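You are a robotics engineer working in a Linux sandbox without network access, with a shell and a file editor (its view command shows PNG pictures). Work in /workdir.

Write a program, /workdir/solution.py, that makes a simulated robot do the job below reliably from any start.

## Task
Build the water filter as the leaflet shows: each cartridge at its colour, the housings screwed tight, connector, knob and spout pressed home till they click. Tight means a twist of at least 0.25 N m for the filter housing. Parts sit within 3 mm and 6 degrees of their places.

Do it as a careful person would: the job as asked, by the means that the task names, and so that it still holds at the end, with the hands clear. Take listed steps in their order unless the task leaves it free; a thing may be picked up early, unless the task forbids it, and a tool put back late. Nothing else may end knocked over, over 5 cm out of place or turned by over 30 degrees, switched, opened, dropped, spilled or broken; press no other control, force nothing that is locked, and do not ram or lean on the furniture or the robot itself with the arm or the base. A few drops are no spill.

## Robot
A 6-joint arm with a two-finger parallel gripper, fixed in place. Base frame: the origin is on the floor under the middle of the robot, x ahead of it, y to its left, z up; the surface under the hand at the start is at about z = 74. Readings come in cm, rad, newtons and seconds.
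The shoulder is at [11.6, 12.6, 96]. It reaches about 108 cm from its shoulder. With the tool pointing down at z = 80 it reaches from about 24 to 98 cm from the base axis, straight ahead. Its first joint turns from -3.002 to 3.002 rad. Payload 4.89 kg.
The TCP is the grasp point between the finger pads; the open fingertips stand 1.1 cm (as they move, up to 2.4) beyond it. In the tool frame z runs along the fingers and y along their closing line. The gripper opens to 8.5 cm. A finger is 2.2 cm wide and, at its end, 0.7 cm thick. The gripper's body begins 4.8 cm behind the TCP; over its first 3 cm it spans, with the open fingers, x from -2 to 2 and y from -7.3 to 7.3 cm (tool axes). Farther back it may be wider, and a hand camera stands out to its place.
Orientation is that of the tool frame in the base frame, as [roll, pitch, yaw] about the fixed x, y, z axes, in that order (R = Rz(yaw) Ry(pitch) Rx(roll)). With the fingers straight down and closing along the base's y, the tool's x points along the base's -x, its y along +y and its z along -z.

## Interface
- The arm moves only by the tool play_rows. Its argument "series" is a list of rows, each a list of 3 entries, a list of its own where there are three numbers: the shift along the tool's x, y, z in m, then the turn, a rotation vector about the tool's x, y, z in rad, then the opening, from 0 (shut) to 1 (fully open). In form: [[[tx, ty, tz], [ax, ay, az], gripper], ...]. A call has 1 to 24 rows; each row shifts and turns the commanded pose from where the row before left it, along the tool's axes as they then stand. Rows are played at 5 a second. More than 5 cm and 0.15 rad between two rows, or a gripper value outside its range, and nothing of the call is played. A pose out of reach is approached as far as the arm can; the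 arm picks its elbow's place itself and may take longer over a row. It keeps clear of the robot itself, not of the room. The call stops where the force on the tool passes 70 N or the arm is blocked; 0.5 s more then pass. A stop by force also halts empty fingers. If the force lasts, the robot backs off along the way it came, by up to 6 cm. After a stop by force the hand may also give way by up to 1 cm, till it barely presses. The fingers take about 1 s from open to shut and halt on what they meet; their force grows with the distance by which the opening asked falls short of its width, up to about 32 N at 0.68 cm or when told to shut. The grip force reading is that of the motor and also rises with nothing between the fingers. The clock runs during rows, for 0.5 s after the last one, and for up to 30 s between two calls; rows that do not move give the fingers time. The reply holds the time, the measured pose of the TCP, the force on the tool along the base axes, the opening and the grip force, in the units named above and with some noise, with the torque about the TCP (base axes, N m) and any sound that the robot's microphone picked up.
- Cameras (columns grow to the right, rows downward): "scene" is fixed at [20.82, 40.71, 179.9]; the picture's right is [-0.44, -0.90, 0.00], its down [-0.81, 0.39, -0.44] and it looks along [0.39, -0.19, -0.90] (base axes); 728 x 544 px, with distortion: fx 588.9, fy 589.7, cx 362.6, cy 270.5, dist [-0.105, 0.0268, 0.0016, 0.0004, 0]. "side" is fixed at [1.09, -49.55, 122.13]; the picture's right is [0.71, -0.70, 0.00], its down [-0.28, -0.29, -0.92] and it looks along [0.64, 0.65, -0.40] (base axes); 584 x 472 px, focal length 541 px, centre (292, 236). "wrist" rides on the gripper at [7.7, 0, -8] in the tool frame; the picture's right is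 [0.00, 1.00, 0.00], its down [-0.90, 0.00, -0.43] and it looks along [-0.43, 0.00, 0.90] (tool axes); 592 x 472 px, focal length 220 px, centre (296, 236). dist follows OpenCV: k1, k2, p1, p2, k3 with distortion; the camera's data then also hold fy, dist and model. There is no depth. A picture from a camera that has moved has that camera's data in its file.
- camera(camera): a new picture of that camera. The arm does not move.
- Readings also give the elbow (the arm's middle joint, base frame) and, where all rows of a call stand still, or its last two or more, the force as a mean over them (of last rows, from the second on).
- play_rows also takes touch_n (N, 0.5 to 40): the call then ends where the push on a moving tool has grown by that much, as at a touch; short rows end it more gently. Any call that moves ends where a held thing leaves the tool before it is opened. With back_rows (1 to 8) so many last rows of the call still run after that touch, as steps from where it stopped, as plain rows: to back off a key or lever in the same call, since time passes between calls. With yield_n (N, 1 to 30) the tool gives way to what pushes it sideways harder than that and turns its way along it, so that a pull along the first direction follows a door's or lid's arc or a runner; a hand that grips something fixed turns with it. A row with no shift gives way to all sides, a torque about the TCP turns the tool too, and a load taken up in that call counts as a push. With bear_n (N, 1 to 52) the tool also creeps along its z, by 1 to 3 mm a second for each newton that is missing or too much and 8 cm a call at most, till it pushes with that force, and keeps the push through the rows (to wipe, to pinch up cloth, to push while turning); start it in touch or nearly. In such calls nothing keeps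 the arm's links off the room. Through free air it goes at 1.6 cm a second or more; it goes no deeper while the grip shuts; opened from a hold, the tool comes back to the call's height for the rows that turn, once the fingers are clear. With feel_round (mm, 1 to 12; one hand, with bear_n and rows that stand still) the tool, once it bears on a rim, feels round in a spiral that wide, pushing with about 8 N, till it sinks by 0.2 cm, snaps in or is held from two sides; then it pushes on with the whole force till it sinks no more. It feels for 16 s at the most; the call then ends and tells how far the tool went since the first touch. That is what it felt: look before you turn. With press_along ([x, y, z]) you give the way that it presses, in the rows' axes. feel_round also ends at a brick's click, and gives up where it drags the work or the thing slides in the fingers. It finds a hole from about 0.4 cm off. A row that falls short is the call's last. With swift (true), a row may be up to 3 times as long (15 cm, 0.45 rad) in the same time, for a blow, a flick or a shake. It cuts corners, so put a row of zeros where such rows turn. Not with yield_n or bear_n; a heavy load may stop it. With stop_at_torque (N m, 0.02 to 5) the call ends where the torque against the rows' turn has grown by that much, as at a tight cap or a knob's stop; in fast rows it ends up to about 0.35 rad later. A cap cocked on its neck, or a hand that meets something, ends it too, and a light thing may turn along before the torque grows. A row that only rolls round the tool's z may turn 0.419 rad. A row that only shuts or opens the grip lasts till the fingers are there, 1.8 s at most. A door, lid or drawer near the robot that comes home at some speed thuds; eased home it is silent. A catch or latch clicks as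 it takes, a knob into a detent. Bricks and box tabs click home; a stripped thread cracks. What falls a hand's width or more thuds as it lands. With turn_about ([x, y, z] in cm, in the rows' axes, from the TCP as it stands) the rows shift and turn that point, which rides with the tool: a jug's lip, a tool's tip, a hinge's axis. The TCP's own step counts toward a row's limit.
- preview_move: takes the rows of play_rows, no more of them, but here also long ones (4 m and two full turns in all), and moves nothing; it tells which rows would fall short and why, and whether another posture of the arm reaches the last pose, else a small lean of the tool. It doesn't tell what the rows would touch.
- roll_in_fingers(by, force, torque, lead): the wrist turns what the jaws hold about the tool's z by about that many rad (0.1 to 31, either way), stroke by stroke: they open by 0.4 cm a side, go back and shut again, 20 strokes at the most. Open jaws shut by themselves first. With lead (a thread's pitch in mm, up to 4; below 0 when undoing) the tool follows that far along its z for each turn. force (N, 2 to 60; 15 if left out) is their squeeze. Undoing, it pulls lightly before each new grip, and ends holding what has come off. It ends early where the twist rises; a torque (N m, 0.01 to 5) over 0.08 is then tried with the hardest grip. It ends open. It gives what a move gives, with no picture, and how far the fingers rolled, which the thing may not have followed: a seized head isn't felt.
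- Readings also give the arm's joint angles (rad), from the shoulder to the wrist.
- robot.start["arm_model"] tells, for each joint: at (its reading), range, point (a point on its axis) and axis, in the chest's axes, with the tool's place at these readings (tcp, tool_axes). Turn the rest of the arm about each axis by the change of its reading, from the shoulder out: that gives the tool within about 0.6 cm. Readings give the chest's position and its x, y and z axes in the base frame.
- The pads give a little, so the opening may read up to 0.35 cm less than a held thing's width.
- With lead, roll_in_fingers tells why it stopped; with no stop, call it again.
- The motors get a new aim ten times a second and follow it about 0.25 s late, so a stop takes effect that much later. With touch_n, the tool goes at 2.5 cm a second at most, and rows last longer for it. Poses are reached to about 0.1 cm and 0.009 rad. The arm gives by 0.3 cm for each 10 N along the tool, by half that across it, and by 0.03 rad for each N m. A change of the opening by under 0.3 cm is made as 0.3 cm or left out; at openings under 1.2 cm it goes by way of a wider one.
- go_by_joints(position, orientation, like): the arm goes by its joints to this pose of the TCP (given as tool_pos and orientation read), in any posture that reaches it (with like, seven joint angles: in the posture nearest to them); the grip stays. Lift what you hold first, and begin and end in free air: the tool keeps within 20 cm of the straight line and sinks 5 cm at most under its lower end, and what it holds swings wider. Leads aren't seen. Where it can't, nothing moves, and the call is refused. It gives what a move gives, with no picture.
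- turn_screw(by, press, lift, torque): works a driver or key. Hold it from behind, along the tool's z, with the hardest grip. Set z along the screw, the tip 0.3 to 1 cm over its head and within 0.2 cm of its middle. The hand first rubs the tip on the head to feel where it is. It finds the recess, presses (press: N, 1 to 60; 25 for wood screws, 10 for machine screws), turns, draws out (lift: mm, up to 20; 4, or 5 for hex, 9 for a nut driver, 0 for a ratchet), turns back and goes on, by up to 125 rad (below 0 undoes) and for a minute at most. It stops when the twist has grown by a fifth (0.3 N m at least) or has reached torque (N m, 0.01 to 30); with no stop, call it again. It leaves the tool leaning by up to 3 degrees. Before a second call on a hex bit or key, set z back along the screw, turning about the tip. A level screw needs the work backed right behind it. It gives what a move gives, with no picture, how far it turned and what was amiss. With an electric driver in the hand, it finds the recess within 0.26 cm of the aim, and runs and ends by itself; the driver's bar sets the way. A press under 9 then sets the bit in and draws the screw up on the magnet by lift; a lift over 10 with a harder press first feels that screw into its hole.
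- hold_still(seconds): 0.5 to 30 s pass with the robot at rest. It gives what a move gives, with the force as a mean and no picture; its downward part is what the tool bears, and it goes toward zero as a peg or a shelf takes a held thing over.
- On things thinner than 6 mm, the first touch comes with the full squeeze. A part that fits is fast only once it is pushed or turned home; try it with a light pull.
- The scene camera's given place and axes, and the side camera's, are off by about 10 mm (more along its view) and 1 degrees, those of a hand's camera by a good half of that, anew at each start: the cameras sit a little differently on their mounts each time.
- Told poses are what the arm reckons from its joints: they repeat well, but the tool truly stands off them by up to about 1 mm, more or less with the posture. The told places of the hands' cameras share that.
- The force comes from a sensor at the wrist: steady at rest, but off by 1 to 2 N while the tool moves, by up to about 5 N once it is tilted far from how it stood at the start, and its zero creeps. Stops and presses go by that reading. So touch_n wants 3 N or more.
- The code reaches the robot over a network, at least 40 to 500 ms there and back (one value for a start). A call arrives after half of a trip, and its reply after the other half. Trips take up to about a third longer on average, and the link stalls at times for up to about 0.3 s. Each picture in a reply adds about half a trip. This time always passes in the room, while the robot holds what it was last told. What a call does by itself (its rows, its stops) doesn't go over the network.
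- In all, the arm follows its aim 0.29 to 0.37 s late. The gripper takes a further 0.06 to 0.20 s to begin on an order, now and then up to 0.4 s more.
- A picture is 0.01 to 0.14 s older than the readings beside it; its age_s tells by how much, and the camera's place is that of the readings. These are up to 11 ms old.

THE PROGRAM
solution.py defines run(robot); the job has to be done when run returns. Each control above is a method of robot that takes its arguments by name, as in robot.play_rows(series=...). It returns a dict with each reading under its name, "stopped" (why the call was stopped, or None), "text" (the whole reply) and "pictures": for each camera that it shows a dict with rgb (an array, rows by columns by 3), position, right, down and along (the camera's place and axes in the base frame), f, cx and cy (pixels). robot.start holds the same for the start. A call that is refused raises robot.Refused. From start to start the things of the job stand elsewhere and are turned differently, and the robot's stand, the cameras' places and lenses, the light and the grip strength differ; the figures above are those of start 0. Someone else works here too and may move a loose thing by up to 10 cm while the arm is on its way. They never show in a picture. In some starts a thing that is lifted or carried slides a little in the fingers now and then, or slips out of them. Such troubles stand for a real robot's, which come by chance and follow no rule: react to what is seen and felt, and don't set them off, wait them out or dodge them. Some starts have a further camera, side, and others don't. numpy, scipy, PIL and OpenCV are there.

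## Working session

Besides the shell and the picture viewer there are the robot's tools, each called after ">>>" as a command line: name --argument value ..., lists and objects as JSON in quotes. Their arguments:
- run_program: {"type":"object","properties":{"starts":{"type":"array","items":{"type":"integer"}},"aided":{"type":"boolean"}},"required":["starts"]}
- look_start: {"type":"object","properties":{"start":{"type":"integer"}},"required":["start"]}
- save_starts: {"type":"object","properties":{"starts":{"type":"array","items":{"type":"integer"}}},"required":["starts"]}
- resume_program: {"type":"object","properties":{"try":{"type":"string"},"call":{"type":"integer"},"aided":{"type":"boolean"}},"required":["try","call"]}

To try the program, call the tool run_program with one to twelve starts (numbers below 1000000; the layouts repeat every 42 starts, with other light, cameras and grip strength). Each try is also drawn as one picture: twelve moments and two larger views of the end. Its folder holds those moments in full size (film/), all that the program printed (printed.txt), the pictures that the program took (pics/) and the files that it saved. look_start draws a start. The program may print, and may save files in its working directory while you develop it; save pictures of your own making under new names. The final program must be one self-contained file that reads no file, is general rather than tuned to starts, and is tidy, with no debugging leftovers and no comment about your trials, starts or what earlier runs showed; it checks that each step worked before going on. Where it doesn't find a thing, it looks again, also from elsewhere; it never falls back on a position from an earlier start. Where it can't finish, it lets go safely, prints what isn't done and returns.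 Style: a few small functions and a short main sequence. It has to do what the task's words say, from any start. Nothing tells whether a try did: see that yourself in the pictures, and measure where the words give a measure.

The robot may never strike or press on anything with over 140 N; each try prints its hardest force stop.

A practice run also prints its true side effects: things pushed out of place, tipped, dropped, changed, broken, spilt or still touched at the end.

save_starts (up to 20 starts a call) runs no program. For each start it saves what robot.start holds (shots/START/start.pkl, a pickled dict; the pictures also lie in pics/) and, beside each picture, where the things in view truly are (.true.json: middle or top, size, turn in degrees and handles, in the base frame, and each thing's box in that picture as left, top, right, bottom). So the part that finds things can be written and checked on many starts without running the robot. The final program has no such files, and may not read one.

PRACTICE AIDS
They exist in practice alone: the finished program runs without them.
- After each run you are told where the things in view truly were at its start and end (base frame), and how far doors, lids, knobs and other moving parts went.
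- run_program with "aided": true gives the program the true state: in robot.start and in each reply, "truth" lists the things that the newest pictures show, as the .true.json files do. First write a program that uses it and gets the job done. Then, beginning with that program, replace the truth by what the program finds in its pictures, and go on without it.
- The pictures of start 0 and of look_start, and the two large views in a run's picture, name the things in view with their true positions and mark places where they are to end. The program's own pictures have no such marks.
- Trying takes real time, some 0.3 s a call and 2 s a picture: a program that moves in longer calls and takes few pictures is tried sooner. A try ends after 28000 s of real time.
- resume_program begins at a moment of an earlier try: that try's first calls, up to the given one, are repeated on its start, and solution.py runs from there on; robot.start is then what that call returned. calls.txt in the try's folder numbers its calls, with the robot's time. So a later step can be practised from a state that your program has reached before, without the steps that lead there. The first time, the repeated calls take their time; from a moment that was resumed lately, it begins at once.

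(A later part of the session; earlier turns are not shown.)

```bash
cd /workdir; cat dev/src/45_world.py
```

```text
class Part:
    """A part with its pose, how well the pictures bore that out, the step in which it was fitted, how often it has
    been in the way of that, and how far it has been screwed."""

    def __init__(self, name, frame, score=0.0):
        self.name, self.shape, self.pose, self.score = name, KINDS[name].shape, frame, score
        self.fitted, self.snags, self.turned = None, 0, 0.0

    @property
    def place(self):
        return self.pose[:3, 3]

    @property
    def axis(self):
        return self.pose[:3, 2]


class World:
    """Where the furnishings and the parts are believed to be."""

    def __init__(self):
        self.frames, self.parts = {}, []

    def missing(self, name):
        return KINDS[name].count - sum(part.name == name for part in self.parts)

    def solids(self, but=None):
        fixed = [(shape, frame @ place) for name, frame in self.frames.items() for shape, place in FURNISHINGS[name][1]]
        return fixed + [(SPOUT_BOX if part.shape is SPOUT else part.shape, part.pose) for part in self.parts if part is not but]

    def room(self, points, but=None, most=1.5):
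        """The distance from each point to the nearest thing other than the table."""
        low, high = points.reshape(-1, 3).min(0), points.reshape(-1, 3).max(0)
        room = np.full(points.shape[:-1], float(most))
        for shape, frame in self.solids(but):
            back = inverse(frame)
            if shape.distance(apply(back, (low + high) / 2)) < np.linalg.norm(high - low) / 2 + most:
                room = np.minimum(room, shape.distance(apply(back, points)))
        return room

    def clearance(self, points, but=None, most=1.5):
        return np.minimum(self.room(points, but, most), points[..., 2] - self.frames["base"][2, 3])

    def vacant(self, part):
        """Whether no known part stands where a newly seen one would."""
        return all(np.linalg.norm(part.place - other.place) > 1.2 for other in self.parts)

    def behind_leaflet(self, place, eye):
        if "leaflet" not in self.frames:
            return False
        block, frame = FURNISHINGS["leaflet"][1][0]
        return block.distance(apply(inverse(self.frames["leaflet"] @ frame), np.linspace(place, eye, 40))).min() < 0

    def covers(self, place, but=None, within=9):
        """The round things around a place."""
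        return [(shape, frame) for shape, frame in self.solids(but)
                if isinstance(shape, Lathe) and np.linalg.norm(frame[:2, 3] - place[:2]) < within]

    def ground(self, points):
        """The height over the table of what a part would lie on at these places."""
        height = np.zeros(points.shape[:-1])
        for name in [name for name in ("seal board", "spout board", "base") if name in self.frames]:
            block = FURNISHINGS[name][1][0][0]
            inside = (np.abs(apply(inverse(self.frames[name]), points)[..., :2]) < block.half[:2]).all(-1)
            height[inside] = 2 * block.half[2]
            if name == "seal board":
                height[inside & (np.abs(apply(inverse(self.frames[name]), points)[..., 1] + 8) < 3.2)] += RAIL
        return height


def seat_of(world, step):
    """Where the hand lets go of a step's part. A seal falls the last bit, and a housing is screwed down from there."""
    return world.frames["base"] @ pose(step.home + step.early * Z)


def tints(view, pixels):
    logs = np.log(sample(view.image, pixels) ** 2 + 0.02)
    return np.stack([logs[..., 0] - logs[..., 1], logs[..., 2] - logs[..., 1], logs.mean(-1)], -1)


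def table_tint(world, view):
    """The tint that the bare table has in a picture."""
    points = Plan(pose([*view.eye[:2], TABLE]), (-36, -36), (36, 36), 1.5).points.reshape(-1, 3)
    height = world.ground(points)
    points = points + np.outer(height, Z)
    bare = view.shows(points) & (world.room(points + 2 * Z) > 0.9) & (np.hypot(*(points - view.eye)[:, :2].T) < 1.2 * (view.eye[2] - TABLE))
    found = tints(view, view.project(points[bare])) - np.outer(height[bare], BOARD_TINT)
    warmth = found[:, 0] - found[:, 1]
    return np.median(found[warmth >= np.percentile(warmth, 30)], axis=0) if len(found) > 10 else np.array([0.25, -0.25, -1.0])


def likeness(name, tint):
    """How likely a tint beside the table's belongs to a kind of part rather than to wood."""
    kind, warmth, cast = KINDS[name], tint[..., 0] - tint[..., 1], tint[..., 0] + tint[..., 1]
    own = np.exp(-0.5 * (((tint - kind.tint) / kind.spread) ** 2).sum(-1))
    wood = np.exp(-0.5 * ((np.maximum(np.abs(warmth + 0.06) - 0.06, 0) / 0.05) ** 2 + (cast / 0.1) ** 2))
    return own / (own + wood + 0.05)


def postures(shape):
    """The ways in which a part may rest at the origin, in groups: on an end, on its side, leaning on an edge."""
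    slim = shape.top - shape.bottom > 2 * shape.radius
    groups = [[pose(-shape.bottom * Z)], [along(shape.radius * Z, heading(angle)) for angle in np.arange(16) * np.pi / 16]]
    lift = 0.42 * shape.radius - 0.9 * shape.bottom
    return groups if slim else groups + [[pose(lift * Z, turn(0.43 * heading(angle))) for angle in np.arange(8) * np.pi / 4]]


LEVELS = np.array([0.3, 0.9, 1.4, 2.0, 2.8, 4.0, 6.0, 8.0])


def colour_evidence(world, views, plan, names):
    """For each kind, how much the places at each level over the ground look like it from all sides."""
    ground = plan.points + world.ground(plan.points)[..., None] * Z
    evidence = np.zeros((len(names), len(LEVELS), *plan.shape), np.float32)
    for index, level in enumerate(LEVELS):
        points, total, count = ground + level * Z, evidence[:, index], np.full(plan.shape, 0.1)
        for view in views:
            distance = np.linalg.norm(points - view.eye, axis=2)
            seen = view.shows(points) & (distance < 2 * (view.eye[2] - TABLE))
            weight = (25 / np.maximum(distance[seen], 20)) ** 2
            tint = tints(view, view.project(points[seen])) - view.table
            count[seen] += weight
            for layer, name in zip(total, names):
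                layer[seen] += weight * likeness(name, tint)
        total /= count
    return dict(zip(names, evidence))


def template_merit(shape, rest, evidence, cell):
    """For each place: the evidence inside the upper half of a part that rests there, less that around it."""
    steps = np.arange(-16, 17) * cell
    levels = np.flatnonzero(LEVELS > 0.7 * rest[2, 3])
    z, y, x = np.meshgrid(LEVELS[levels], steps, steps, indexing="ij")
    distance = shape.distance(apply(inverse(rest), np.stack([x, y, z], -1)))
    inside = distance < 0
    used = np.flatnonzero(inside.any((1, 2)))
    gap = np.array([ndimage.distance_transform_edt(~inside[k]) * cell for k in used])
    around = (gap > 0.5) & (gap < 1.3)
    kernels = inside[used] / inside.sum() - 0.8 * around / around.sum()
    return sum(cv2.filter2D(evidence[level], -1, kernel, borderType=cv2.BORDER_REPLICATE) for level, kernel in zip(levels[used], kernels))


def colour_guesses(world, name, evidence, plan):
    """Poses at which the colours speak for a part."""
    kind, found = KINDS[name], []
    ground = plan.points + world.ground(plan.points)[..., None] * Z
    vacant = world.room(ground + 1.5 * Z) > 0
    for rests in postures(kind.shape):
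        merit = np.array([template_merit(kind.shape, rest, evidence, plan.cell) for rest in rests])
        for _, (row, column) in plan.peaks(merit.max(0) * vacant - 0.08, 1.5, world.missing(name) + 2):
            for rest in [rests[k] for k in np.argsort(-merit[:, row, column])[:2]]:
                frame = pose(ground[row, column], plan.frame[:3, :3]) @ rest
                found += [frame, frame @ FLIP][:2 if len(kind.shape.pieces) > 1 else 1]
    return found


def holder_guesses(world):
    """Poses of the spout in its holder or loose in its socket, turned any way."""
    holders = [world.frames[name] @ pose(place) for name, place in (("spout board", SPOUT_HOLDER), ("base", STEPS[-1].home)) if name in world.frames]
    return [holder @ pose(rotation=turn(yaw * Z) @ turn(0.06 * X)) for holder in holders for yaw in np.arange(0, 2 * np.pi, 0.2)]


def seat_guesses(world, name):
    """Poses of a part that rests on one of its seats. A seal may also hang there on one side."""
    guesses = [pose(step.home + step.early * (name == "housing") * Z) for step in STEPS if step.name == name]
    if name == "seal":
        guesses += [pose(neck - 0.45 * Z, turn(0.27 * heading(k * np.pi / 4))) for neck in NECKS for k in range(8)]
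    return [world.frames["base"] @ guess for guess in guesses]


def edge_maps(view):
    """For eight directions: how near each pixel is to an edge that runs across that direction."""
    down, right = np.gradient(cv2.GaussianBlur(view.image, (0, 0), 0.7), axis=(0, 1))
    size = np.sqrt((right ** 2 + down ** 2).sum(2))
    shares = [((right * np.cos(angle) + down * np.sin(angle)) ** 2).sum(2) / (size ** 2 + 1e-9) for angle in np.arange(8) * np.pi / 8]
    strengths = [np.float32(share ** 3 * size / (size + 0.015)) for share in shares]
    return np.array([cv2.GaussianBlur(cv2.dilate(strength, np.ones((3, 3))), (0, 0), 1.0) * view.free for strength in strengths])


def outline_merit(shape, rotation, places, view, edges):
    """How well a shape's outline meets a picture's edges at each of many places."""
    middle = places[len(places) // 2]
    outline = shape.outline((view.eye - middle) @ rotation)
    points, tangents = (column[::len(column) // 40 + 1] @ rotation.T for column in outline[:2])
    ways = view.project(middle + points + 0.01 * tangents) - view.project(middle + points)
    facing = np.round(np.arctan2(ways[:, 0], -ways[:, 1]) * 8 / np.pi).astype(int) % 8
    pixels = (view.project(places[:, None] + points) + 0.5).clip(0, np.array(edges.shape[:0:-1]) - 1).astype(int)
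    return edges[facing, pixels[..., 1], pixels[..., 0]].mean(1)


def attitudes(shape):
    """The ways in which a fallen part may have come to lie."""
    if shape is SPOUT:
        return [turn(yaw * Z) @ turn(side * np.pi / 2 * Y) for yaw in np.arange(0, 2 * np.pi, 0.07) for side in (1, -1)]
    rises = np.linspace(1, -1 if len(shape.pieces) > 1 else 0, min(int(30 * (shape.top ** 2 + shape.radius ** 2)), 240))
    return [swing(Z, np.sqrt(1 - rise ** 2) * heading(2.4 * k) + rise * Z) for k, rise in enumerate(rises)]


def edge_guesses(world, shape, views, place, span):
    """Lets a shape rest in every attitude all round a place. Returns the poses at which its outline best meets edges."""
    frame = pose([*place[:2], world.frames["base"][2, 3]])
    plan, wide = Plan(frame, (-span, -span), (span, span), 0.4), Plan(frame, (-span - 14, -span - 14), (span + 14, span + 14), 0.2)
    tops = np.max([(world.room(wide.points + level * Z) < 0) * (level + 0.1) for level in np.arange(0.1, 13, 0.2)], axis=0)
    spots, middle, maps = plan.points.reshape(-1, 3), shape.core.mean(0), [edge_maps(view) for view in views]
    rotations, origins, merits = attitudes(shape), [], []
    for rotation in rotations:
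        skin = (shape.skin - middle) @ rotation.T
        cells = ((spots[:, None, :2] + skin[:, :2] - wide.points[0, 0, :2]) / wide.cell + 0.5).astype(int)
        places = spots + np.outer((tops[cells[..., 1], cells[..., 0]] - skin[:, 2]).max(1), Z) - rotation @ middle
        merits.append(sum(outline_merit(shape, rotation, places, view, edges) for view, edges in zip(views, maps)).reshape(plan.shape))
        origins.append(places.reshape(*plan.shape, 3))
    merits = np.array(merits)
    return [pose(origins[k][row, column], rotations[k]) for _, (row, column) in plan.peaks(merits.max(0), 0.8, 20)
            for k in np.argsort(-merits[:, row, column])[:3]]


def near_views(views, place, count=5):
    seen = [view for view in views if view.shows(place[None])[0]]
    return sorted(seen, key=lambda view: np.linalg.norm(view.eye - place))[:count]


def colour_match(name, frame, views, covers=()):
    points = apply(frame, KINDS[name].shape.core)
    seen = [likeness(name, tints(view, view.project(points[view.shows(points, covers)])) - view.table) for view in views]
    return np.concatenate(seen).mean() if sum(map(len, seen)) else 0.0


def examine(name, guess, views, covers=(), slack=(0.7, 0.7, 0.4, 0.2, 0.2, 0.2), reaches=(6, 5, 4, 3, 2, 1.5)):
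    """Fits a part near a guess, and scores it by edges and colours."""
    views = near_views(views, apply(guess, KINDS[name].shape.core.mean(0)))
    if not views:
        return Part(name, guess)
    frame, match, _ = fit(KINDS[name].shape, guess, views, slack, reaches, covers=covers)
    return Part(name, frame, match * np.sqrt(colour_match(name, frame, views, covers)))


def appraise(world, name, guess, views, **options):
    """Examines a part that is not yet in the world. Its score falls where it would sink into things or float."""
    views = [view for view in views if not world.behind_leaflet(guess[:3, 3], view.eye)]
    part = examine(name, guess, views, world.covers(guess[:3, 3]), **options)
    gap = world.clearance(apply(part.pose, part.shape.skin)).min()
    part.score *= np.clip(1.3 + gap, 0.3, 1) * np.clip(1.5 - gap, 0.7, 1)
    return part


def best_of(parts):
    return max(parts, key=lambda part: part.score)


def polish(world, part, views):
    """The best of several fits that begin around a part's pose. A part that stands on level ground is set straight."""
    dice, name = np.random.default_rng(0), part.name
    part = appraise(world, name, part.pose, views)
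    if part.shape is SPOUT:
        return part
    for trial in range(11):
        guess = pose(part.place + dice.normal(0, 0.3, 3), turn(dice.normal(0, 0.15, 3)) @ part.pose[:3, :3]) if trial else part.pose
        part = best_of([part, appraise(world, name, guess @ FLIP if trial % 3 == 0 and len(part.shape.pieces) > 1 else guess, views)])
    if abs(part.axis[2]) > 0.8 or name in HOLLOWS and abs(part.axis[2]) < 0.25:
        rotation = swing(Z, unit(part.axis * (Z if abs(part.axis[2]) > 0.8 else X + Y)))
        heights = world.ground(circle(part.place, part.shape.radius - 0.2, 16)[0])
        height = world.frames["base"][2, 3] + heights.max() - (part.shape.skin @ rotation[2]).min()
        if abs(part.place[2] - height) < 0.4 and np.mean(heights == heights.max()) > 0.5:
            level = pose([*part.place[:2], height], rotation)
            straight = appraise(world, name, level, views, slack=(0.3, 0.3, 0.05, 0.002, 0.002, 0.1), reaches=(3, 2, 1.5))
            part = straight if straight.score > 0.88 * part.score else part
    return part


def hollowness(part, views):
    """How much darker the upper face of a cap or knob is inside the rim of its hollow than on that rim."""
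    face = part.shape.top if part.axis[2] > 0 else part.shape.bottom
    inner, outer = (apply(part.pose, circle(face * Z, radius, 32)[0]) for radius in HOLLOWS[part.name])
    return np.median([tints(view, view.project(outer))[:, 2] - tints(view, view.project(inner))[:, 2] for view in views])


def best_fits(world, name, guesses, views):
    """The best distinct fits for a kind of part, one more than are missing."""
    ranked = sorted((appraise(world, name, guess, views) for guess in guesses), key=lambda part: -part.score)
    distinct = [part for k, part in enumerate(ranked) if all(np.linalg.norm(part.place - other.place) > 1.5 for other in ranked[:k])]
    likely = [part for part in distinct if part.score > 0.2 and world.vacant(part)]
    return [best_of([part, polish(world, part, views)]) for part in likely[:world.missing(name) + 1]]


def find_parts(world, views, plan, least, fallen=None):
    """Adds to the world the missing parts that the pictures show on a plan. Around a place, they may lie anyhow."""
    names = [name for name in KINDS if world.missing(name)]
    evidence = colour_evidence(world, views, plan, names)
    for name in names:
        shape = KINDS[name].shape
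        guesses = holder_guesses(world) if shape is SPOUT else colour_guesses(world, name, evidence[name], plan)
        found = best_fits(world, name, guesses + seat_guesses(world, name), views)
        if fallen is not None and all(part.score < 0.65 for part in found):
            found += best_fits(world, name, edge_guesses(world, shape, views, fallen, 12), views)
        for part in sorted(found, key=lambda option: -option.score):
            if part.score > least and world.missing(name) and world.vacant(part):
                world.parts.append(part)
```

```bash
cd /workdir; cat dev/src/50_plan.py dev/src/60_look.py
```

```text
# ---------------------------------------------------------------- planning grips and ways

HOVER = 6.0
TURNS = np.arange(24) * np.pi / 12
Grasp = namedtuple("Grasp", "cost part tool grip gap goal seats")


@lru_cache
def finger_points(opening):
    """Points on the fingers and the palm, in the tool frame."""
    points = [[x, y, -4.8] for x in (-2, 0, 2) for y in (0, 1, 2)] + [3.9 * heading(a) - 8.3 * Z for a in np.linspace(0, np.pi, 7)]
    for y0, z0, y1, z1, radius, width in gripper_links(opening):
        way = unit(np.array([0, y1 - y0, z1 - z0])) * radius
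        middles = np.linspace([0, y0, z0] - way, [0, y1, z1], 6 if width < 1.2 else 4)
        points += [middle + side * np.cross(X, way) + x * X for middle in middles for side in (1, -1)
                   for x in np.linspace(-width, width, 5 if width < 1.2 else 3)]
    return np.vstack([points, np.array(points) * [1, -1, 1]])


def share_on_pads(name, grip):
    """How much of the stretch where the jaws take a part lies between the pads."""
    kind = KINDS[name]
    points = apply(grip, np.outer(np.linspace(*kind.stretch, 40), Z))
    return np.mean((np.abs(points[:, 0]) < 1.05) & (points[:, 2] < tip_depth(kind.width)))


def grips(name, slant):
    """Poses of a part in the tool frame, with its axis slanted against the fingers, and how insecure each is."""
    kind, rotation, found = KINDS[name], hand_down(0, slant).T, []
    if name == "seal":
        found = [(pose((tip_depth(kind.width) - 0.03) * Z, turn(tip * X) @ rotation) @ pose(side * Y), 6 * abs(tip))
                 for tip, side in product((0.3, 0, -0.3), (-2.49, 2.49))]
    for across, depth in product((0, -0.4, 0.4, -0.75, 0.75), () if found else (0.05, 0.15, 0.3, 0.45, 0.65, 0.9, 1.25, 1.65)):
        grip = pose([across, 0, tip_depth(kind.width) - depth] - np.mean(kind.stretch) * rotation[:, 2], rotation)
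        share = share_on_pads(name, grip)
        if share > 0.5:
            found.append((grip, 5 * (1 - share) + 1.5 * across ** 2 + 0.2 * depth))
    return np.array([grip for grip, _ in found]), np.array([cost for _, cost in found])


def body_clearance(world, tool, but=None):
    balls = arm_balls(tool)
    return (world.clearance(balls[:, :3], but, 10) - balls[:, 3]).min()


def stance_costs(world, part, frame, holds, gap):
    """For each turn about the part's axis and each grip: how awkward the hand stands when the part is at the frame."""
    width, backs = KINDS[part.name].width, np.linalg.inv(holds)
    fingers = np.vstack([finger_points(width), finger_points(width + gap)])
    fingers = np.einsum("kij,nj->kni", backs[:, :3, :3], fingers) + backs[:, None, :3, 3]
    costs = np.full((len(TURNS), len(holds)), np.inf)
    for row, angle in list(zip(costs, TURNS))[::6 if part.shape is SPOUT else 1]:
        turned = frame @ pose(rotation=turn(angle * Z))
        tool = turned @ backs[len(backs) // 2]
        lean, above = angle_between(tool[:3, 2], -Z), shifted(tool, HOVER * Z)
        if lean > 1.0 or not reachable(tool, 2) or not reachable(shifted(above, 0.8 * heading(bearing(tool[:3, 3]))), 2):
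            continue
        body = min(body_clearance(world, tool, part), body_clearance(world, above, part))
        if body > 0.8:
            points = apply(turned, fingers)
            shut, opened = (half.min(1) for half in np.split(part.shape.distance(fingers @ turn(angle * Z).T), 2, axis=1))
            usable = (opened > 0.1) & ((shut > -0.12) | (part.shape is not SPOUT)) & (world.clearance(points, part).min(1) > 0.11)
            if usable.any():
                spare = np.min([world.room(points[usable] + rise * Z, part).min(1) for rise in (0.8, 3.5)], axis=0)
                row[usable] = (np.where(spare > 0.11, 8 * np.maximum(0.9 - spare, 0) ** 2, np.inf) + 0.5 * max(3 - body, 0)
                               + 3 * lean ** 2 + 0.12 * roll_of(tool) ** 2)
    return costs


def bench(world, but):
    """Places on the table in front of the base, the roomiest first."""
    spots = apply(world.frames["base"], [[x, y, 0] for x in range(-20, 25, 4) for y in (-13, -17, -21)])
    room = world.room(spots + 2 * Z, but, 14)
    return spots[np.argsort(0.25 * np.maximum(46 - np.hypot(*spots[:, :2].T), 0) + 0.02 * np.linalg.norm(spots - but.place, axis=1) - room)]


def ways_on(world, part, step):
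    """Yields (cost, slant, goal): the ways of taking a part to its seat, then of standing it on the bench, then of
    laying it there so that it can be stood up, then of taking it there upside down. The spout is best held aslant, so
    that its arc does not hide its foot."""
    slants = np.radians([sign * degrees for degrees in (0, 10, 20, 28, 35, 42, 50, 57, 70, 90, 110, 125) for sign in (1, -1)][1:])
    widest = {"housing": 0, "seal": 0, "connector": 0.9, "spout": 0.9}.get(part.name, 0.2 if part.shape is CARTRIDGE else 0.65)
    costs = 6 * np.abs(slants - 0.6) if part.shape is SPOUT else 2 * np.abs(slants)
    yield from ((costs[k], slants[k], seat_of(world, step)) for k in np.argsort(costs) if abs(slants[k]) <= widest)
    spots = bench(world, part)
    if part.shape not in (CONNECTOR, SPOUT):
        yield from ((10 + 10 * (part.axis[2] > 0.95), slant, pose(spots[0] - part.shape.bottom * Z)) for slant in slants if abs(slant) < 1)
    if part.shape not in (SEAL, SPOUT):
        for least, spot in zip((25, 40, 55, 70), spots[::3]):
            lying = [along(spot + part.shape.radius * Z, heading(angle)) for angle in TURNS[::3]]
            costs = [stance_costs(world, part, frame, grips(part.name, 0.75)[0], 1.5).min() for frame in lying]
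            yield from ((least + costs[k], slant, lying[k]) for k in np.argsort(costs) for slant in slants if abs(slant) > 0.7 and costs[k] < 15)
        yield from ((90, np.pi + slant, pose(spots[0] + part.shape.top * Z) @ FLIP) for slant in slants if abs(slant) < 0.7)


def plan_grasp(world, part, step):
    """The best way to take hold of a part, with the pose that it is to be brought to. Only the spout's turn matters there."""
    frames = [part.pose, part.pose @ FLIP] if part.shape in (CARTRIDGE, SEAL) else [part.pose]
    best, picks = Grasp(np.inf, part, None, None, None, None, False), {}
    for cost, slant, goal in ways_on(world, part, step):
        if cost >= best.cost:
            break
        holds, insecurity = grips(part.name, slant)
        for (gap, narrowness), (index, frame) in product(((1.5, 0), (0.8, 2)), enumerate(frames)):
            if len(holds) and cost + narrowness + insecurity.min() < best.cost:
                if (slant, gap, index) not in picks:
                    picks[slant, gap, index] = stance_costs(world, part, frame, holds, gap)
                pick = picks[slant, gap, index] + cost + narrowness + insecurity
                if pick.min() < best.cost:
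                    put = stance_costs(world, part, goal, holds, 0.8)
                    total = pick + (put if part.shape is SPOUT else put.min(0))
                    row, column = np.unravel_index(total.argmin(), total.shape)
                    if total.min() < best.cost:
                        tool = frame @ pose(rotation=turn(TURNS[row] * Z)) @ inverse(holds[column])
                        spin = 0 if part.shape is SPOUT else TURNS[put[:, column].argmin()] - TURNS[row]
                        best = Grasp(total.min(), part, tool, inverse(tool) @ frame, gap, goal @ pose(rotation=turn(spin * Z)), cost < 10)
    return best


def poking(world, tip, way):
    """A tool pose that puts the shut fingers' tip at a point, their back toward a direction, or None."""
    for lean in (0, 0.3, 0.6):
        leaning = turn(lean * np.cross(heading(bearing(tip - SHOULDER)), Z))
        tools = [pose(tip, leaning @ hand_down(bearing(way) + side)) @ pose(-tip_depth(0) * Z) for side in (np.pi / 2, -np.pi / 2)]
        usable = [tool for tool in tools if reachable(tool, 2) and body_clearance(world, tool) > 1]
        if usable:
            return min(usable, key=lambda tool: abs(roll_of(tool)))
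    return None


def plan_nudge(world, part):
    """The ends of a level stroke of the shut fingers that pushes a part to where it has more room."""
    skin, options = apply(part.pose, part.shape.skin), []
    middle, low, high = skin.mean(0), skin[:, 2].min(), skin[:, 2].max()
    for way, share in product(map(heading, TURNS), (0.3, 0.5, 0.7, 0.85)):
        level = low + share * (high - low)
        behind = ((skin[skin[:, 2] > level - 0.3] - middle) @ way).min() - 1.0
        start = poking(world, np.array([*middle[:2], level]) + behind * way, way)
        if start is not None and reachable(shifted(start, 3.5 * way), 2):
            fingers = apply(start, finger_points(0)) + np.array([0 * Z, 2 * Z, 4 * Z, 1.2 * way, 2.4 * way, 3.5 * way])[:, None]
            rooms = [world.room(skin + run * way + 0.2 * Z, part, 4).min() for run in (0, 1, 2, 3)]
            if world.clearance(fingers, part).min() > 0.15 and min(rooms) > min(rooms[0], 0) - 0.1:
                options.append((rooms[-1] - share, start, shifted(start, 3.5 * way)))
    if not options:
        raise Setback(f"the {part.name} lies where it can't be gripped")
    return max(options, key=lambda option: option[0])[1:]


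def way_is_clear(world, corners, points, but, margin=2.0):
    poses = corners[:1] + [step for a, b in zip(corners, corners[1:]) for step in line(a, b, 3.0, 0.25)]
    return (world.clearance(np.array([apply(tool, points) for tool in poses]), but, margin + 1).min() > margin
            and all(reachable(tool) and body_clearance(world, tool, but) > margin for tool in poses[1:]))


def plan_way(world, start, goal, points, but):
    """The corners of a way that lifts some points of the tool frame over everything, and keeps the arm clear."""
    front = apply(world.frames["base"], [0, -8, 0])
    for height in (12.5, 15, 18, 21, 25, 30, 36):
        ends = [drawn_in(shifted(tool, max(TABLE + height - apply(tool, points)[:, 2].min(), 0) * Z), 0.3) for tool in (start, goal)]
        middle = rolled([*front[:2], max(end[2, 3] for end in ends)], -Z, (roll_of(start) + roll_of(goal)) / 2)
        for corners in (ends, [ends[0], middle, ends[1]]):
            if way_is_clear(world, corners, points, but):
                return corners + [goal]
    raise Setback("there is no clear way")


def rest_pose(world):
    return pose(apply(world.frames["base"], [0, -12, 30]), hand_down(bearing(world.frames["base"][:3, 1])))


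def plan_look(world, mount, place, eye, points, but=None):
    """A tool pose that puts the camera near the eye, if possible with the place in the upper part of its picture."""
    outward = bearing(place - SHOULDER)
    options = product((0, 0.6, -0.6, 1.2, -1.2), (0, -0.25, 0.25, 0.5, 0.75), (0, 3, 7, 12), (0, 4, 8, 13, 19))
    for swerve, lean, rise, pull in sorted(options, key=lambda o: 6 * abs(o[0]) + 4 * abs(o[1]) + o[2] + 0.8 * o[3]):
        rotation = hand_down(outward + swerve, lean)
        tool = pose(eye + rise * Z - pull * heading(outward) - rotation @ mount[:3, 3], rotation)
        right, down, depth = apply(inverse(tool @ mount), place)
        if abs(right) < 0.75 * depth and -0.7 * depth < down < 0 and reachable(tool) and way_is_clear(world, [tool, tool], points, but, 3):
            return tool
    return rest_pose(world)


# ---------------------------------------------------------------- looking

class Job:
    """The arm, its camera's mount, the world as last seen, and what is held: how, and for which pose on the base."""

    def __init__(self, robot):
        self.robot, self.arm, self.world = robot, Arm(robot), World()
        self.mount = inverse(self.arm.pose) @ camera_pose(robot.start["pictures"]["wrist"])
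        self.held, self.grip, self.seat, self.surveys = None, None, None, 0

    def snap(self):
        view = View(self.robot.camera(camera="wrist")["pictures"]["wrist"], self.arm.pose, self.mount, self.arm.opening)
        if self.held:
            self.held.pose = self.arm.pose @ self.grip
        if self.surveys:
            view.table = table_tint(self.world, view)
        return view

    def hand_points(self):
        points = finger_points(max(self.arm.opening, self.arm.asked))[::2]
        return np.vstack([points, apply(self.grip, self.held.shape.outline(100 * X)[0][::4])]) if self.held else points

    def travel(self, goal):
        self.arm.move(*plan_way(self.world, self.arm.aim, goal, self.hand_points(), self.held))

    def look(self, place, eye):
        self.travel(plan_look(self.world, self.mount, place, eye, self.hand_points(), self.held))
        return self.snap()

    def look_round(self, place, height, offsets):
        """Pictures of a place from above it, offset by (away from the robot, to its left)."""
        axes = turn(bearing(place - SHOULDER) * Z)
        return [self.look(place, [*place[:2], TABLE + height] + axes @ [*offset, 0]) for offset in offsets]

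    def peer(self, place, rotation, distance):
        """A picture with a place in its middle, from a height at which nothing can be in the way."""
        self.arm.move(drawn_in(pose(place - rotation @ apply(self.mount, distance * Z), rotation)))
        return self.snap()


BASE_SLACK = (1, 1, 0.15, 0.003, 0.003, 0.05)


def base_guesses(job):
    """Places where the base may be: first from the start's pictures, then all along the table."""
    pictures, table = job.robot.start["pictures"], Plan(pose(TABLE * Z), (25, -60), (95, 70), 0.6)
    views = [View(pictures["wrist"], job.arm.pose, job.mount, job.arm.opening), View(pictures["scene"])]
    found = [find_wire(FURNISHINGS["base"][0], [view], table, np.arange(-2.9, 0, 0.05), 1.5) for view in views]
    return [frame[:3, 3] for frame, match in sorted(found, key=lambda f: -f[1]) if match] + [[60, y, TABLE] for y in (0, 30, -30)]


def calibrate(job, base, first):
    """Looks at the base from several sides, and so learns both its pose and how the camera sits on the hand."""
    wire, middle, yaw = FURNISHINGS["base"][0], apply(base, [-2, 0, 4]), bearing(base[:3, 1])
    views = [first] + [job.peer(middle, hand_down(yaw + swerve, lean), 26) for swerve, lean in ((-1.57, -0.3), (0, 0.25), (1.57, -0.3))]
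    near = Plan(pose([*base[:2, 3], TABLE], base[:3, :3]), (-4.4, -4.4), (4.5, 4.5), 0.4)
    seen = [find_wire(wire, [view], near, np.arange(-0.1, 0.11, 0.025), 1.5) for view in views]
    if min(match for _, match in seen) < 0.3:
        return views, 0.0
    rows = np.vstack([np.c_[np.eye(3), -view.pose[:3, :3]] for view in views] + [10 * np.eye(6)[2]])
    found = np.linalg.lstsq(rows, np.r_[np.concatenate([frame[:3, 3] for frame, _ in seen]), 10 * TABLE], rcond=None)[0]
    mount = job.mount @ pose(found[3:])
    for view in views:
        view.place(view.tool @ mount)
    base, match, mount = fit(BASE, pose(found[:3], base[:3, :3]), views, BASE_SLACK, (8, 6, 5, 4, 3, 2, 1.5), mount)
    if match > 0.5:
        job.world.frames["base"], job.mount = base, mount
    return views, match


def find_base(job):
    job.arm.move(drawn_in(shifted(job.arm.aim, max(TABLE + 32 - job.arm.aim[2, 3], 0) * Z)))
    for place in base_guesses(job):
        view = job.peer(np.array([*place[:2], TABLE + 4]), hand_down(bearing(place) / 2, -0.3), 38)
        around = Plan(pose([*place[:2], TABLE]), (-25, -30), (25, 30), 0.5)
        base, match = find_wire(FURNISHINGS["base"][0], [view], around, np.arange(-2.9, 0, 0.04), 1.5)
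        if match > 0.45:
            views, match = calibrate(job, pose([*base[:2, 3], TABLE], turn(bearing(base[:3, 0]) * Z)), view)
            if match > 0.5:
                return views
    raise Setback("the filter's base was not found")


def survey(job):
    """Pictures of the whole work place from a safe height, each time from other places."""
    base, views = job.world.frames["base"] @ pose(min(job.surveys, 1) * 8 * heading(-1.9 * job.surveys)), []
    places = [(-21, -6, -0.3), (-42, -6, -0.3)] + [(x, 12, 0) for x in (-42, -21, 0, 20, 38)] + [(x, -6, -0.3) for x in (38, 20, 0)]
    for x, y, lean in places:
        goal = drawn_in(pose(apply(base, [x, y, 24]), hand_down(bearing(base[:3, 1]), lean)))
        if not job.surveys:
            job.arm.move(goal)
        elif way_is_clear(job.world, [goal, goal], job.hand_points(), None, 3):
            job.travel(goal)
        views.append(job.snap())
    job.surveys += 1
    return views


def find_furnishings(world, views):
    """Finds the boards, and the things beside them that the arm has to keep clear of."""
    regions = {"seal board": ((-50, -22), (-20, 28)), "spout board": ((20, -22), (50, 28)), "leaflet": ((-25, 5), (25, 32)),
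               "basket": ((45, -22), (75, 28)), "wall": ((-85, 0), (-46, 1))}
    for name, (low, high) in regions.items():
        frame, match = find_wire(FURNISHINGS[name][0], views, Plan(world.frames["base"], low, high, 0.4), np.arange(-0.4, 0.41, 0.025))
        if match > 0.25:
            world.frames[name] = frame
    for view in views:
        view.table = table_tint(world, view)


def whole_table(world):
    return Plan(world.frames["base"], (-66, -38), (56, 42), 0.4)


def take_stock(job):
    views = find_base(job) + survey(job)
    world = job.world
    world.frames["base"], _, job.mount = fit(BASE, world.frames["base"], views, BASE_SLACK, (5, 4, 4, 3, 3, 2, 1.5, 1.5), job.mount)
    find_furnishings(world, views)
    find_parts(world, views, whole_table(world), 0.35)


def search_near(job, place):
    """Looks for the missing parts around a place."""
    views = job.look_round(place, 30, [(-8, 9), (2, 9), (2, -9), (-8, -9)])
    forget_the_gone(job.world, views)
    find_parts(job.world, views, Plan(pose([*place[:2], job.world.frames["base"][2, 3]]), (-20, -20), (20, 20), 0.4), 0.45, place)


def search_everywhere(job):
    views = survey(job)
    find_furnishings(job.world, views)
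    job.world.parts = [part for part in job.world.parts if part.fitted]
    find_parts(job.world, views, whole_table(job.world), 0.35)


def forget_the_gone(world, views, but=None):
    """Drops the loose parts that should be plain in all of the pictures but are not there. Returns them."""
    gone = []
    for part in [part for part in world.parts if not part.fitted and part is not but and part.shape is not SPOUT]:
        middle = part.place[None]
        plain = [view for view in views if view.shows(apply(part.pose, part.shape.core)).all() and np.linalg.norm(view.eye - middle) < 38
                 and world.room(np.linspace(view.eye, part.place, 40)[:-2], part).min() > 0.3]
        if len(plain) > 1 and examine(part.name, part.pose, plain, world.covers(part.place, part)).score < 0.25:
            world.parts.remove(part)
            gone.append(part)
    return gone


def inspect(job, part, offsets):
    """Looks closely at a part and its neighbours. Returns the pictures, or None where something had been moved."""
    world = job.world
    views = job.look_round(part.place, 21 + 0.6 * (part.place[2] - TABLE) + 8 * (part.shape is SPOUT), offsets)
    gone = forget_the_gone(world, views, part)
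    world.parts.remove(part)
    seen = polish(world, part, views)
    if seen.score < 0.55 and part.shape is not SPOUT:
        guesses = edge_guesses(world, part.shape, views, part.place, 2.5) + seat_guesses(world, part.name)
        seen = best_of([seen] + best_fits(world, part.name, guesses, views))
    if part.name in HOLLOWS and abs(seen.axis[2]) > 0.7 and (hollowness(seen, views) > 0.25) != (seen.axis[2] < 0):
        seen.pose = seen.pose @ pose((part.shape.top + part.shape.bottom) * Z) @ FLIP
    if seen.score > (0.3 if part.name in SHINY else 0.45):
        part.pose, part.score = seen.pose, seen.score
        world.parts.append(part)
    else:
        gone.append(part)
    for lost in gone:
        if world.missing(lost.name):
            search_near(job, lost.place)
    return None if gone else views


def follow_base(job, views, slack=(0.1, 0.1, 0.05, 0.001, 0.001, 0.005), reaches=(4, 3, 2, 1.5), start=None):
    """Brings the base's pose and that of the parts on it up to date. Returns whether the pictures show it there."""
    world, before = job.world, job.world.frames["base"]
    covers = [(part.shape, part.pose) for part in world.parts if np.linalg.norm(part.place - before[:3, 3]) < 25]
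    base, match, _ = fit(BASE, before if start is None else start, views, slack, reaches, covers=covers)
    found = match > (0.6 if start is None else 0.5)
    if found:
        world.frames["base"] = base
        for part in world.parts:
            part.pose = base @ inverse(before) @ part.pose if part.fitted else part.pose
    return found


def refind_base(job):
    """Looks for the base around where it was. Returns the pictures."""
    before = job.world.frames["base"]
    views = job.look_round(before[:3, 3], 36, [(-6, 10), (-6, -10)])
    base, _ = find_wire(FURNISHINGS["base"][0], views, Plan(before, (-15, -15), (15, 15), 0.4), np.arange(-0.8, 0.81, 0.025))
    if base is None or not follow_base(job, views, BASE_SLACK, start=base):
        raise Setback("the filter's base was not seen")
    return views


def pad_axes(tool):
    """Three directions as columns: level along the pads, across them, and down along them."""
    level = unit(np.cross(tool[:3, 1], Z))
    return np.c_[level, tool[:3, 1], np.cross(tool[:3, 1], level)]


def grip_slack(job, scale=1.0):
    """How far the held part may have moved in the fingers, as a covariance. The pads leave it mainly their own plane."""
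    ways, free = pad_axes(job.arm.pose), 1.0 if job.held.shape is SEAL else 0.15
    pinch = apply(job.arm.pose, (tip_depth(job.arm.opening) - 1) * Z)
    axes = np.kron(np.eye(2), ways)
    axes[:3, 3:] = np.cross(ways.T, job.held.place - pinch).T
    return axes @ np.diag(np.square([0.05 * scale, 0.12 * free, 0.15 * scale, 0.04 * free, 0.04, 0.04 * free])) @ axes.T


def follow_grip(job, view):
    """Sees how the part sits in the fingers. That it has slid far is believed only where the picture is clearly for it."""
    part, (level, _, down) = job.held, pad_axes(view.tool).T
    best = kept = examine(part.name, part.pose, [view], slack=grip_slack(job), reaches=(7, 5, 4, 3, 2, 1.5))
    for aside, sag in product((0, -0.5, 0.5), np.arange(-0.7, 2.5, 0.35)):
        guess = shifted(part.pose, aside * level + sag * down)
        option = examine(part.name, guess, [view], slack=grip_slack(job, 1.5), reaches=(5, 4, 3, 2, 1.5))
        option.score -= 0.5 * angle_between(option.axis, part.axis) + 0.2 * abs((option.place - part.place) @ level)
        if option.score > max(best.score, 1.15 * kept.score + 0.05) and share_on_pads(part.name, inverse(view.tool) @ option.pose) > 0.15:
            best = option
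    if best.score > 0.25:
        part.pose, job.grip = best.pose, inverse(view.tool) @ best.pose


def sits_right(job, step, part, views):
    """Whether the pictures show a part at the place where a step leaves it."""
    upright = swing(part.axis * np.sign(part.axis[2]), Z) @ part.pose[:3, :3]
    home = pose(apply(job.world.frames["base"], step.home), upright)
    seen = examine(part.name, home, views, job.world.covers(home[:3, 3], part), (0.15, 0.15, 0.3, 0.06, 0.06, 0.06))
    right = seen.score > 0.3 and np.linalg.norm(seen.place - home[:3, 3]) < 0.3 and abs(seen.axis[2]) > np.cos(0.09)
    part.pose = home if right or seen.score < 0.3 else seen.pose
    return right


def confirm(job, step, part, views):
    """Checks that a part sits right, with a closer look in doubt."""
    if sits_right(job, step, part, views):
        return True
    return sits_right(job, step, part, job.look_round(part.place, 20 + step.home[2], [(-7, 8), (-7, -8)]))


def audit(job):
    """Checks that the topmost part on each neck still sits right, unless it is a housing. If not, its step is open again."""
    views = refind_base(job)
    for neck in NECKS:
        stack = [part for part in job.world.parts if part.fitted and part.fitted.home[0] == neck[0]]
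        for part in sorted(stack, key=lambda part: -part.place[2] - part.shape.top):
            if part.name == "housing" or confirm(job, part.fitted, part, views):
                break
            part.fitted = None
```

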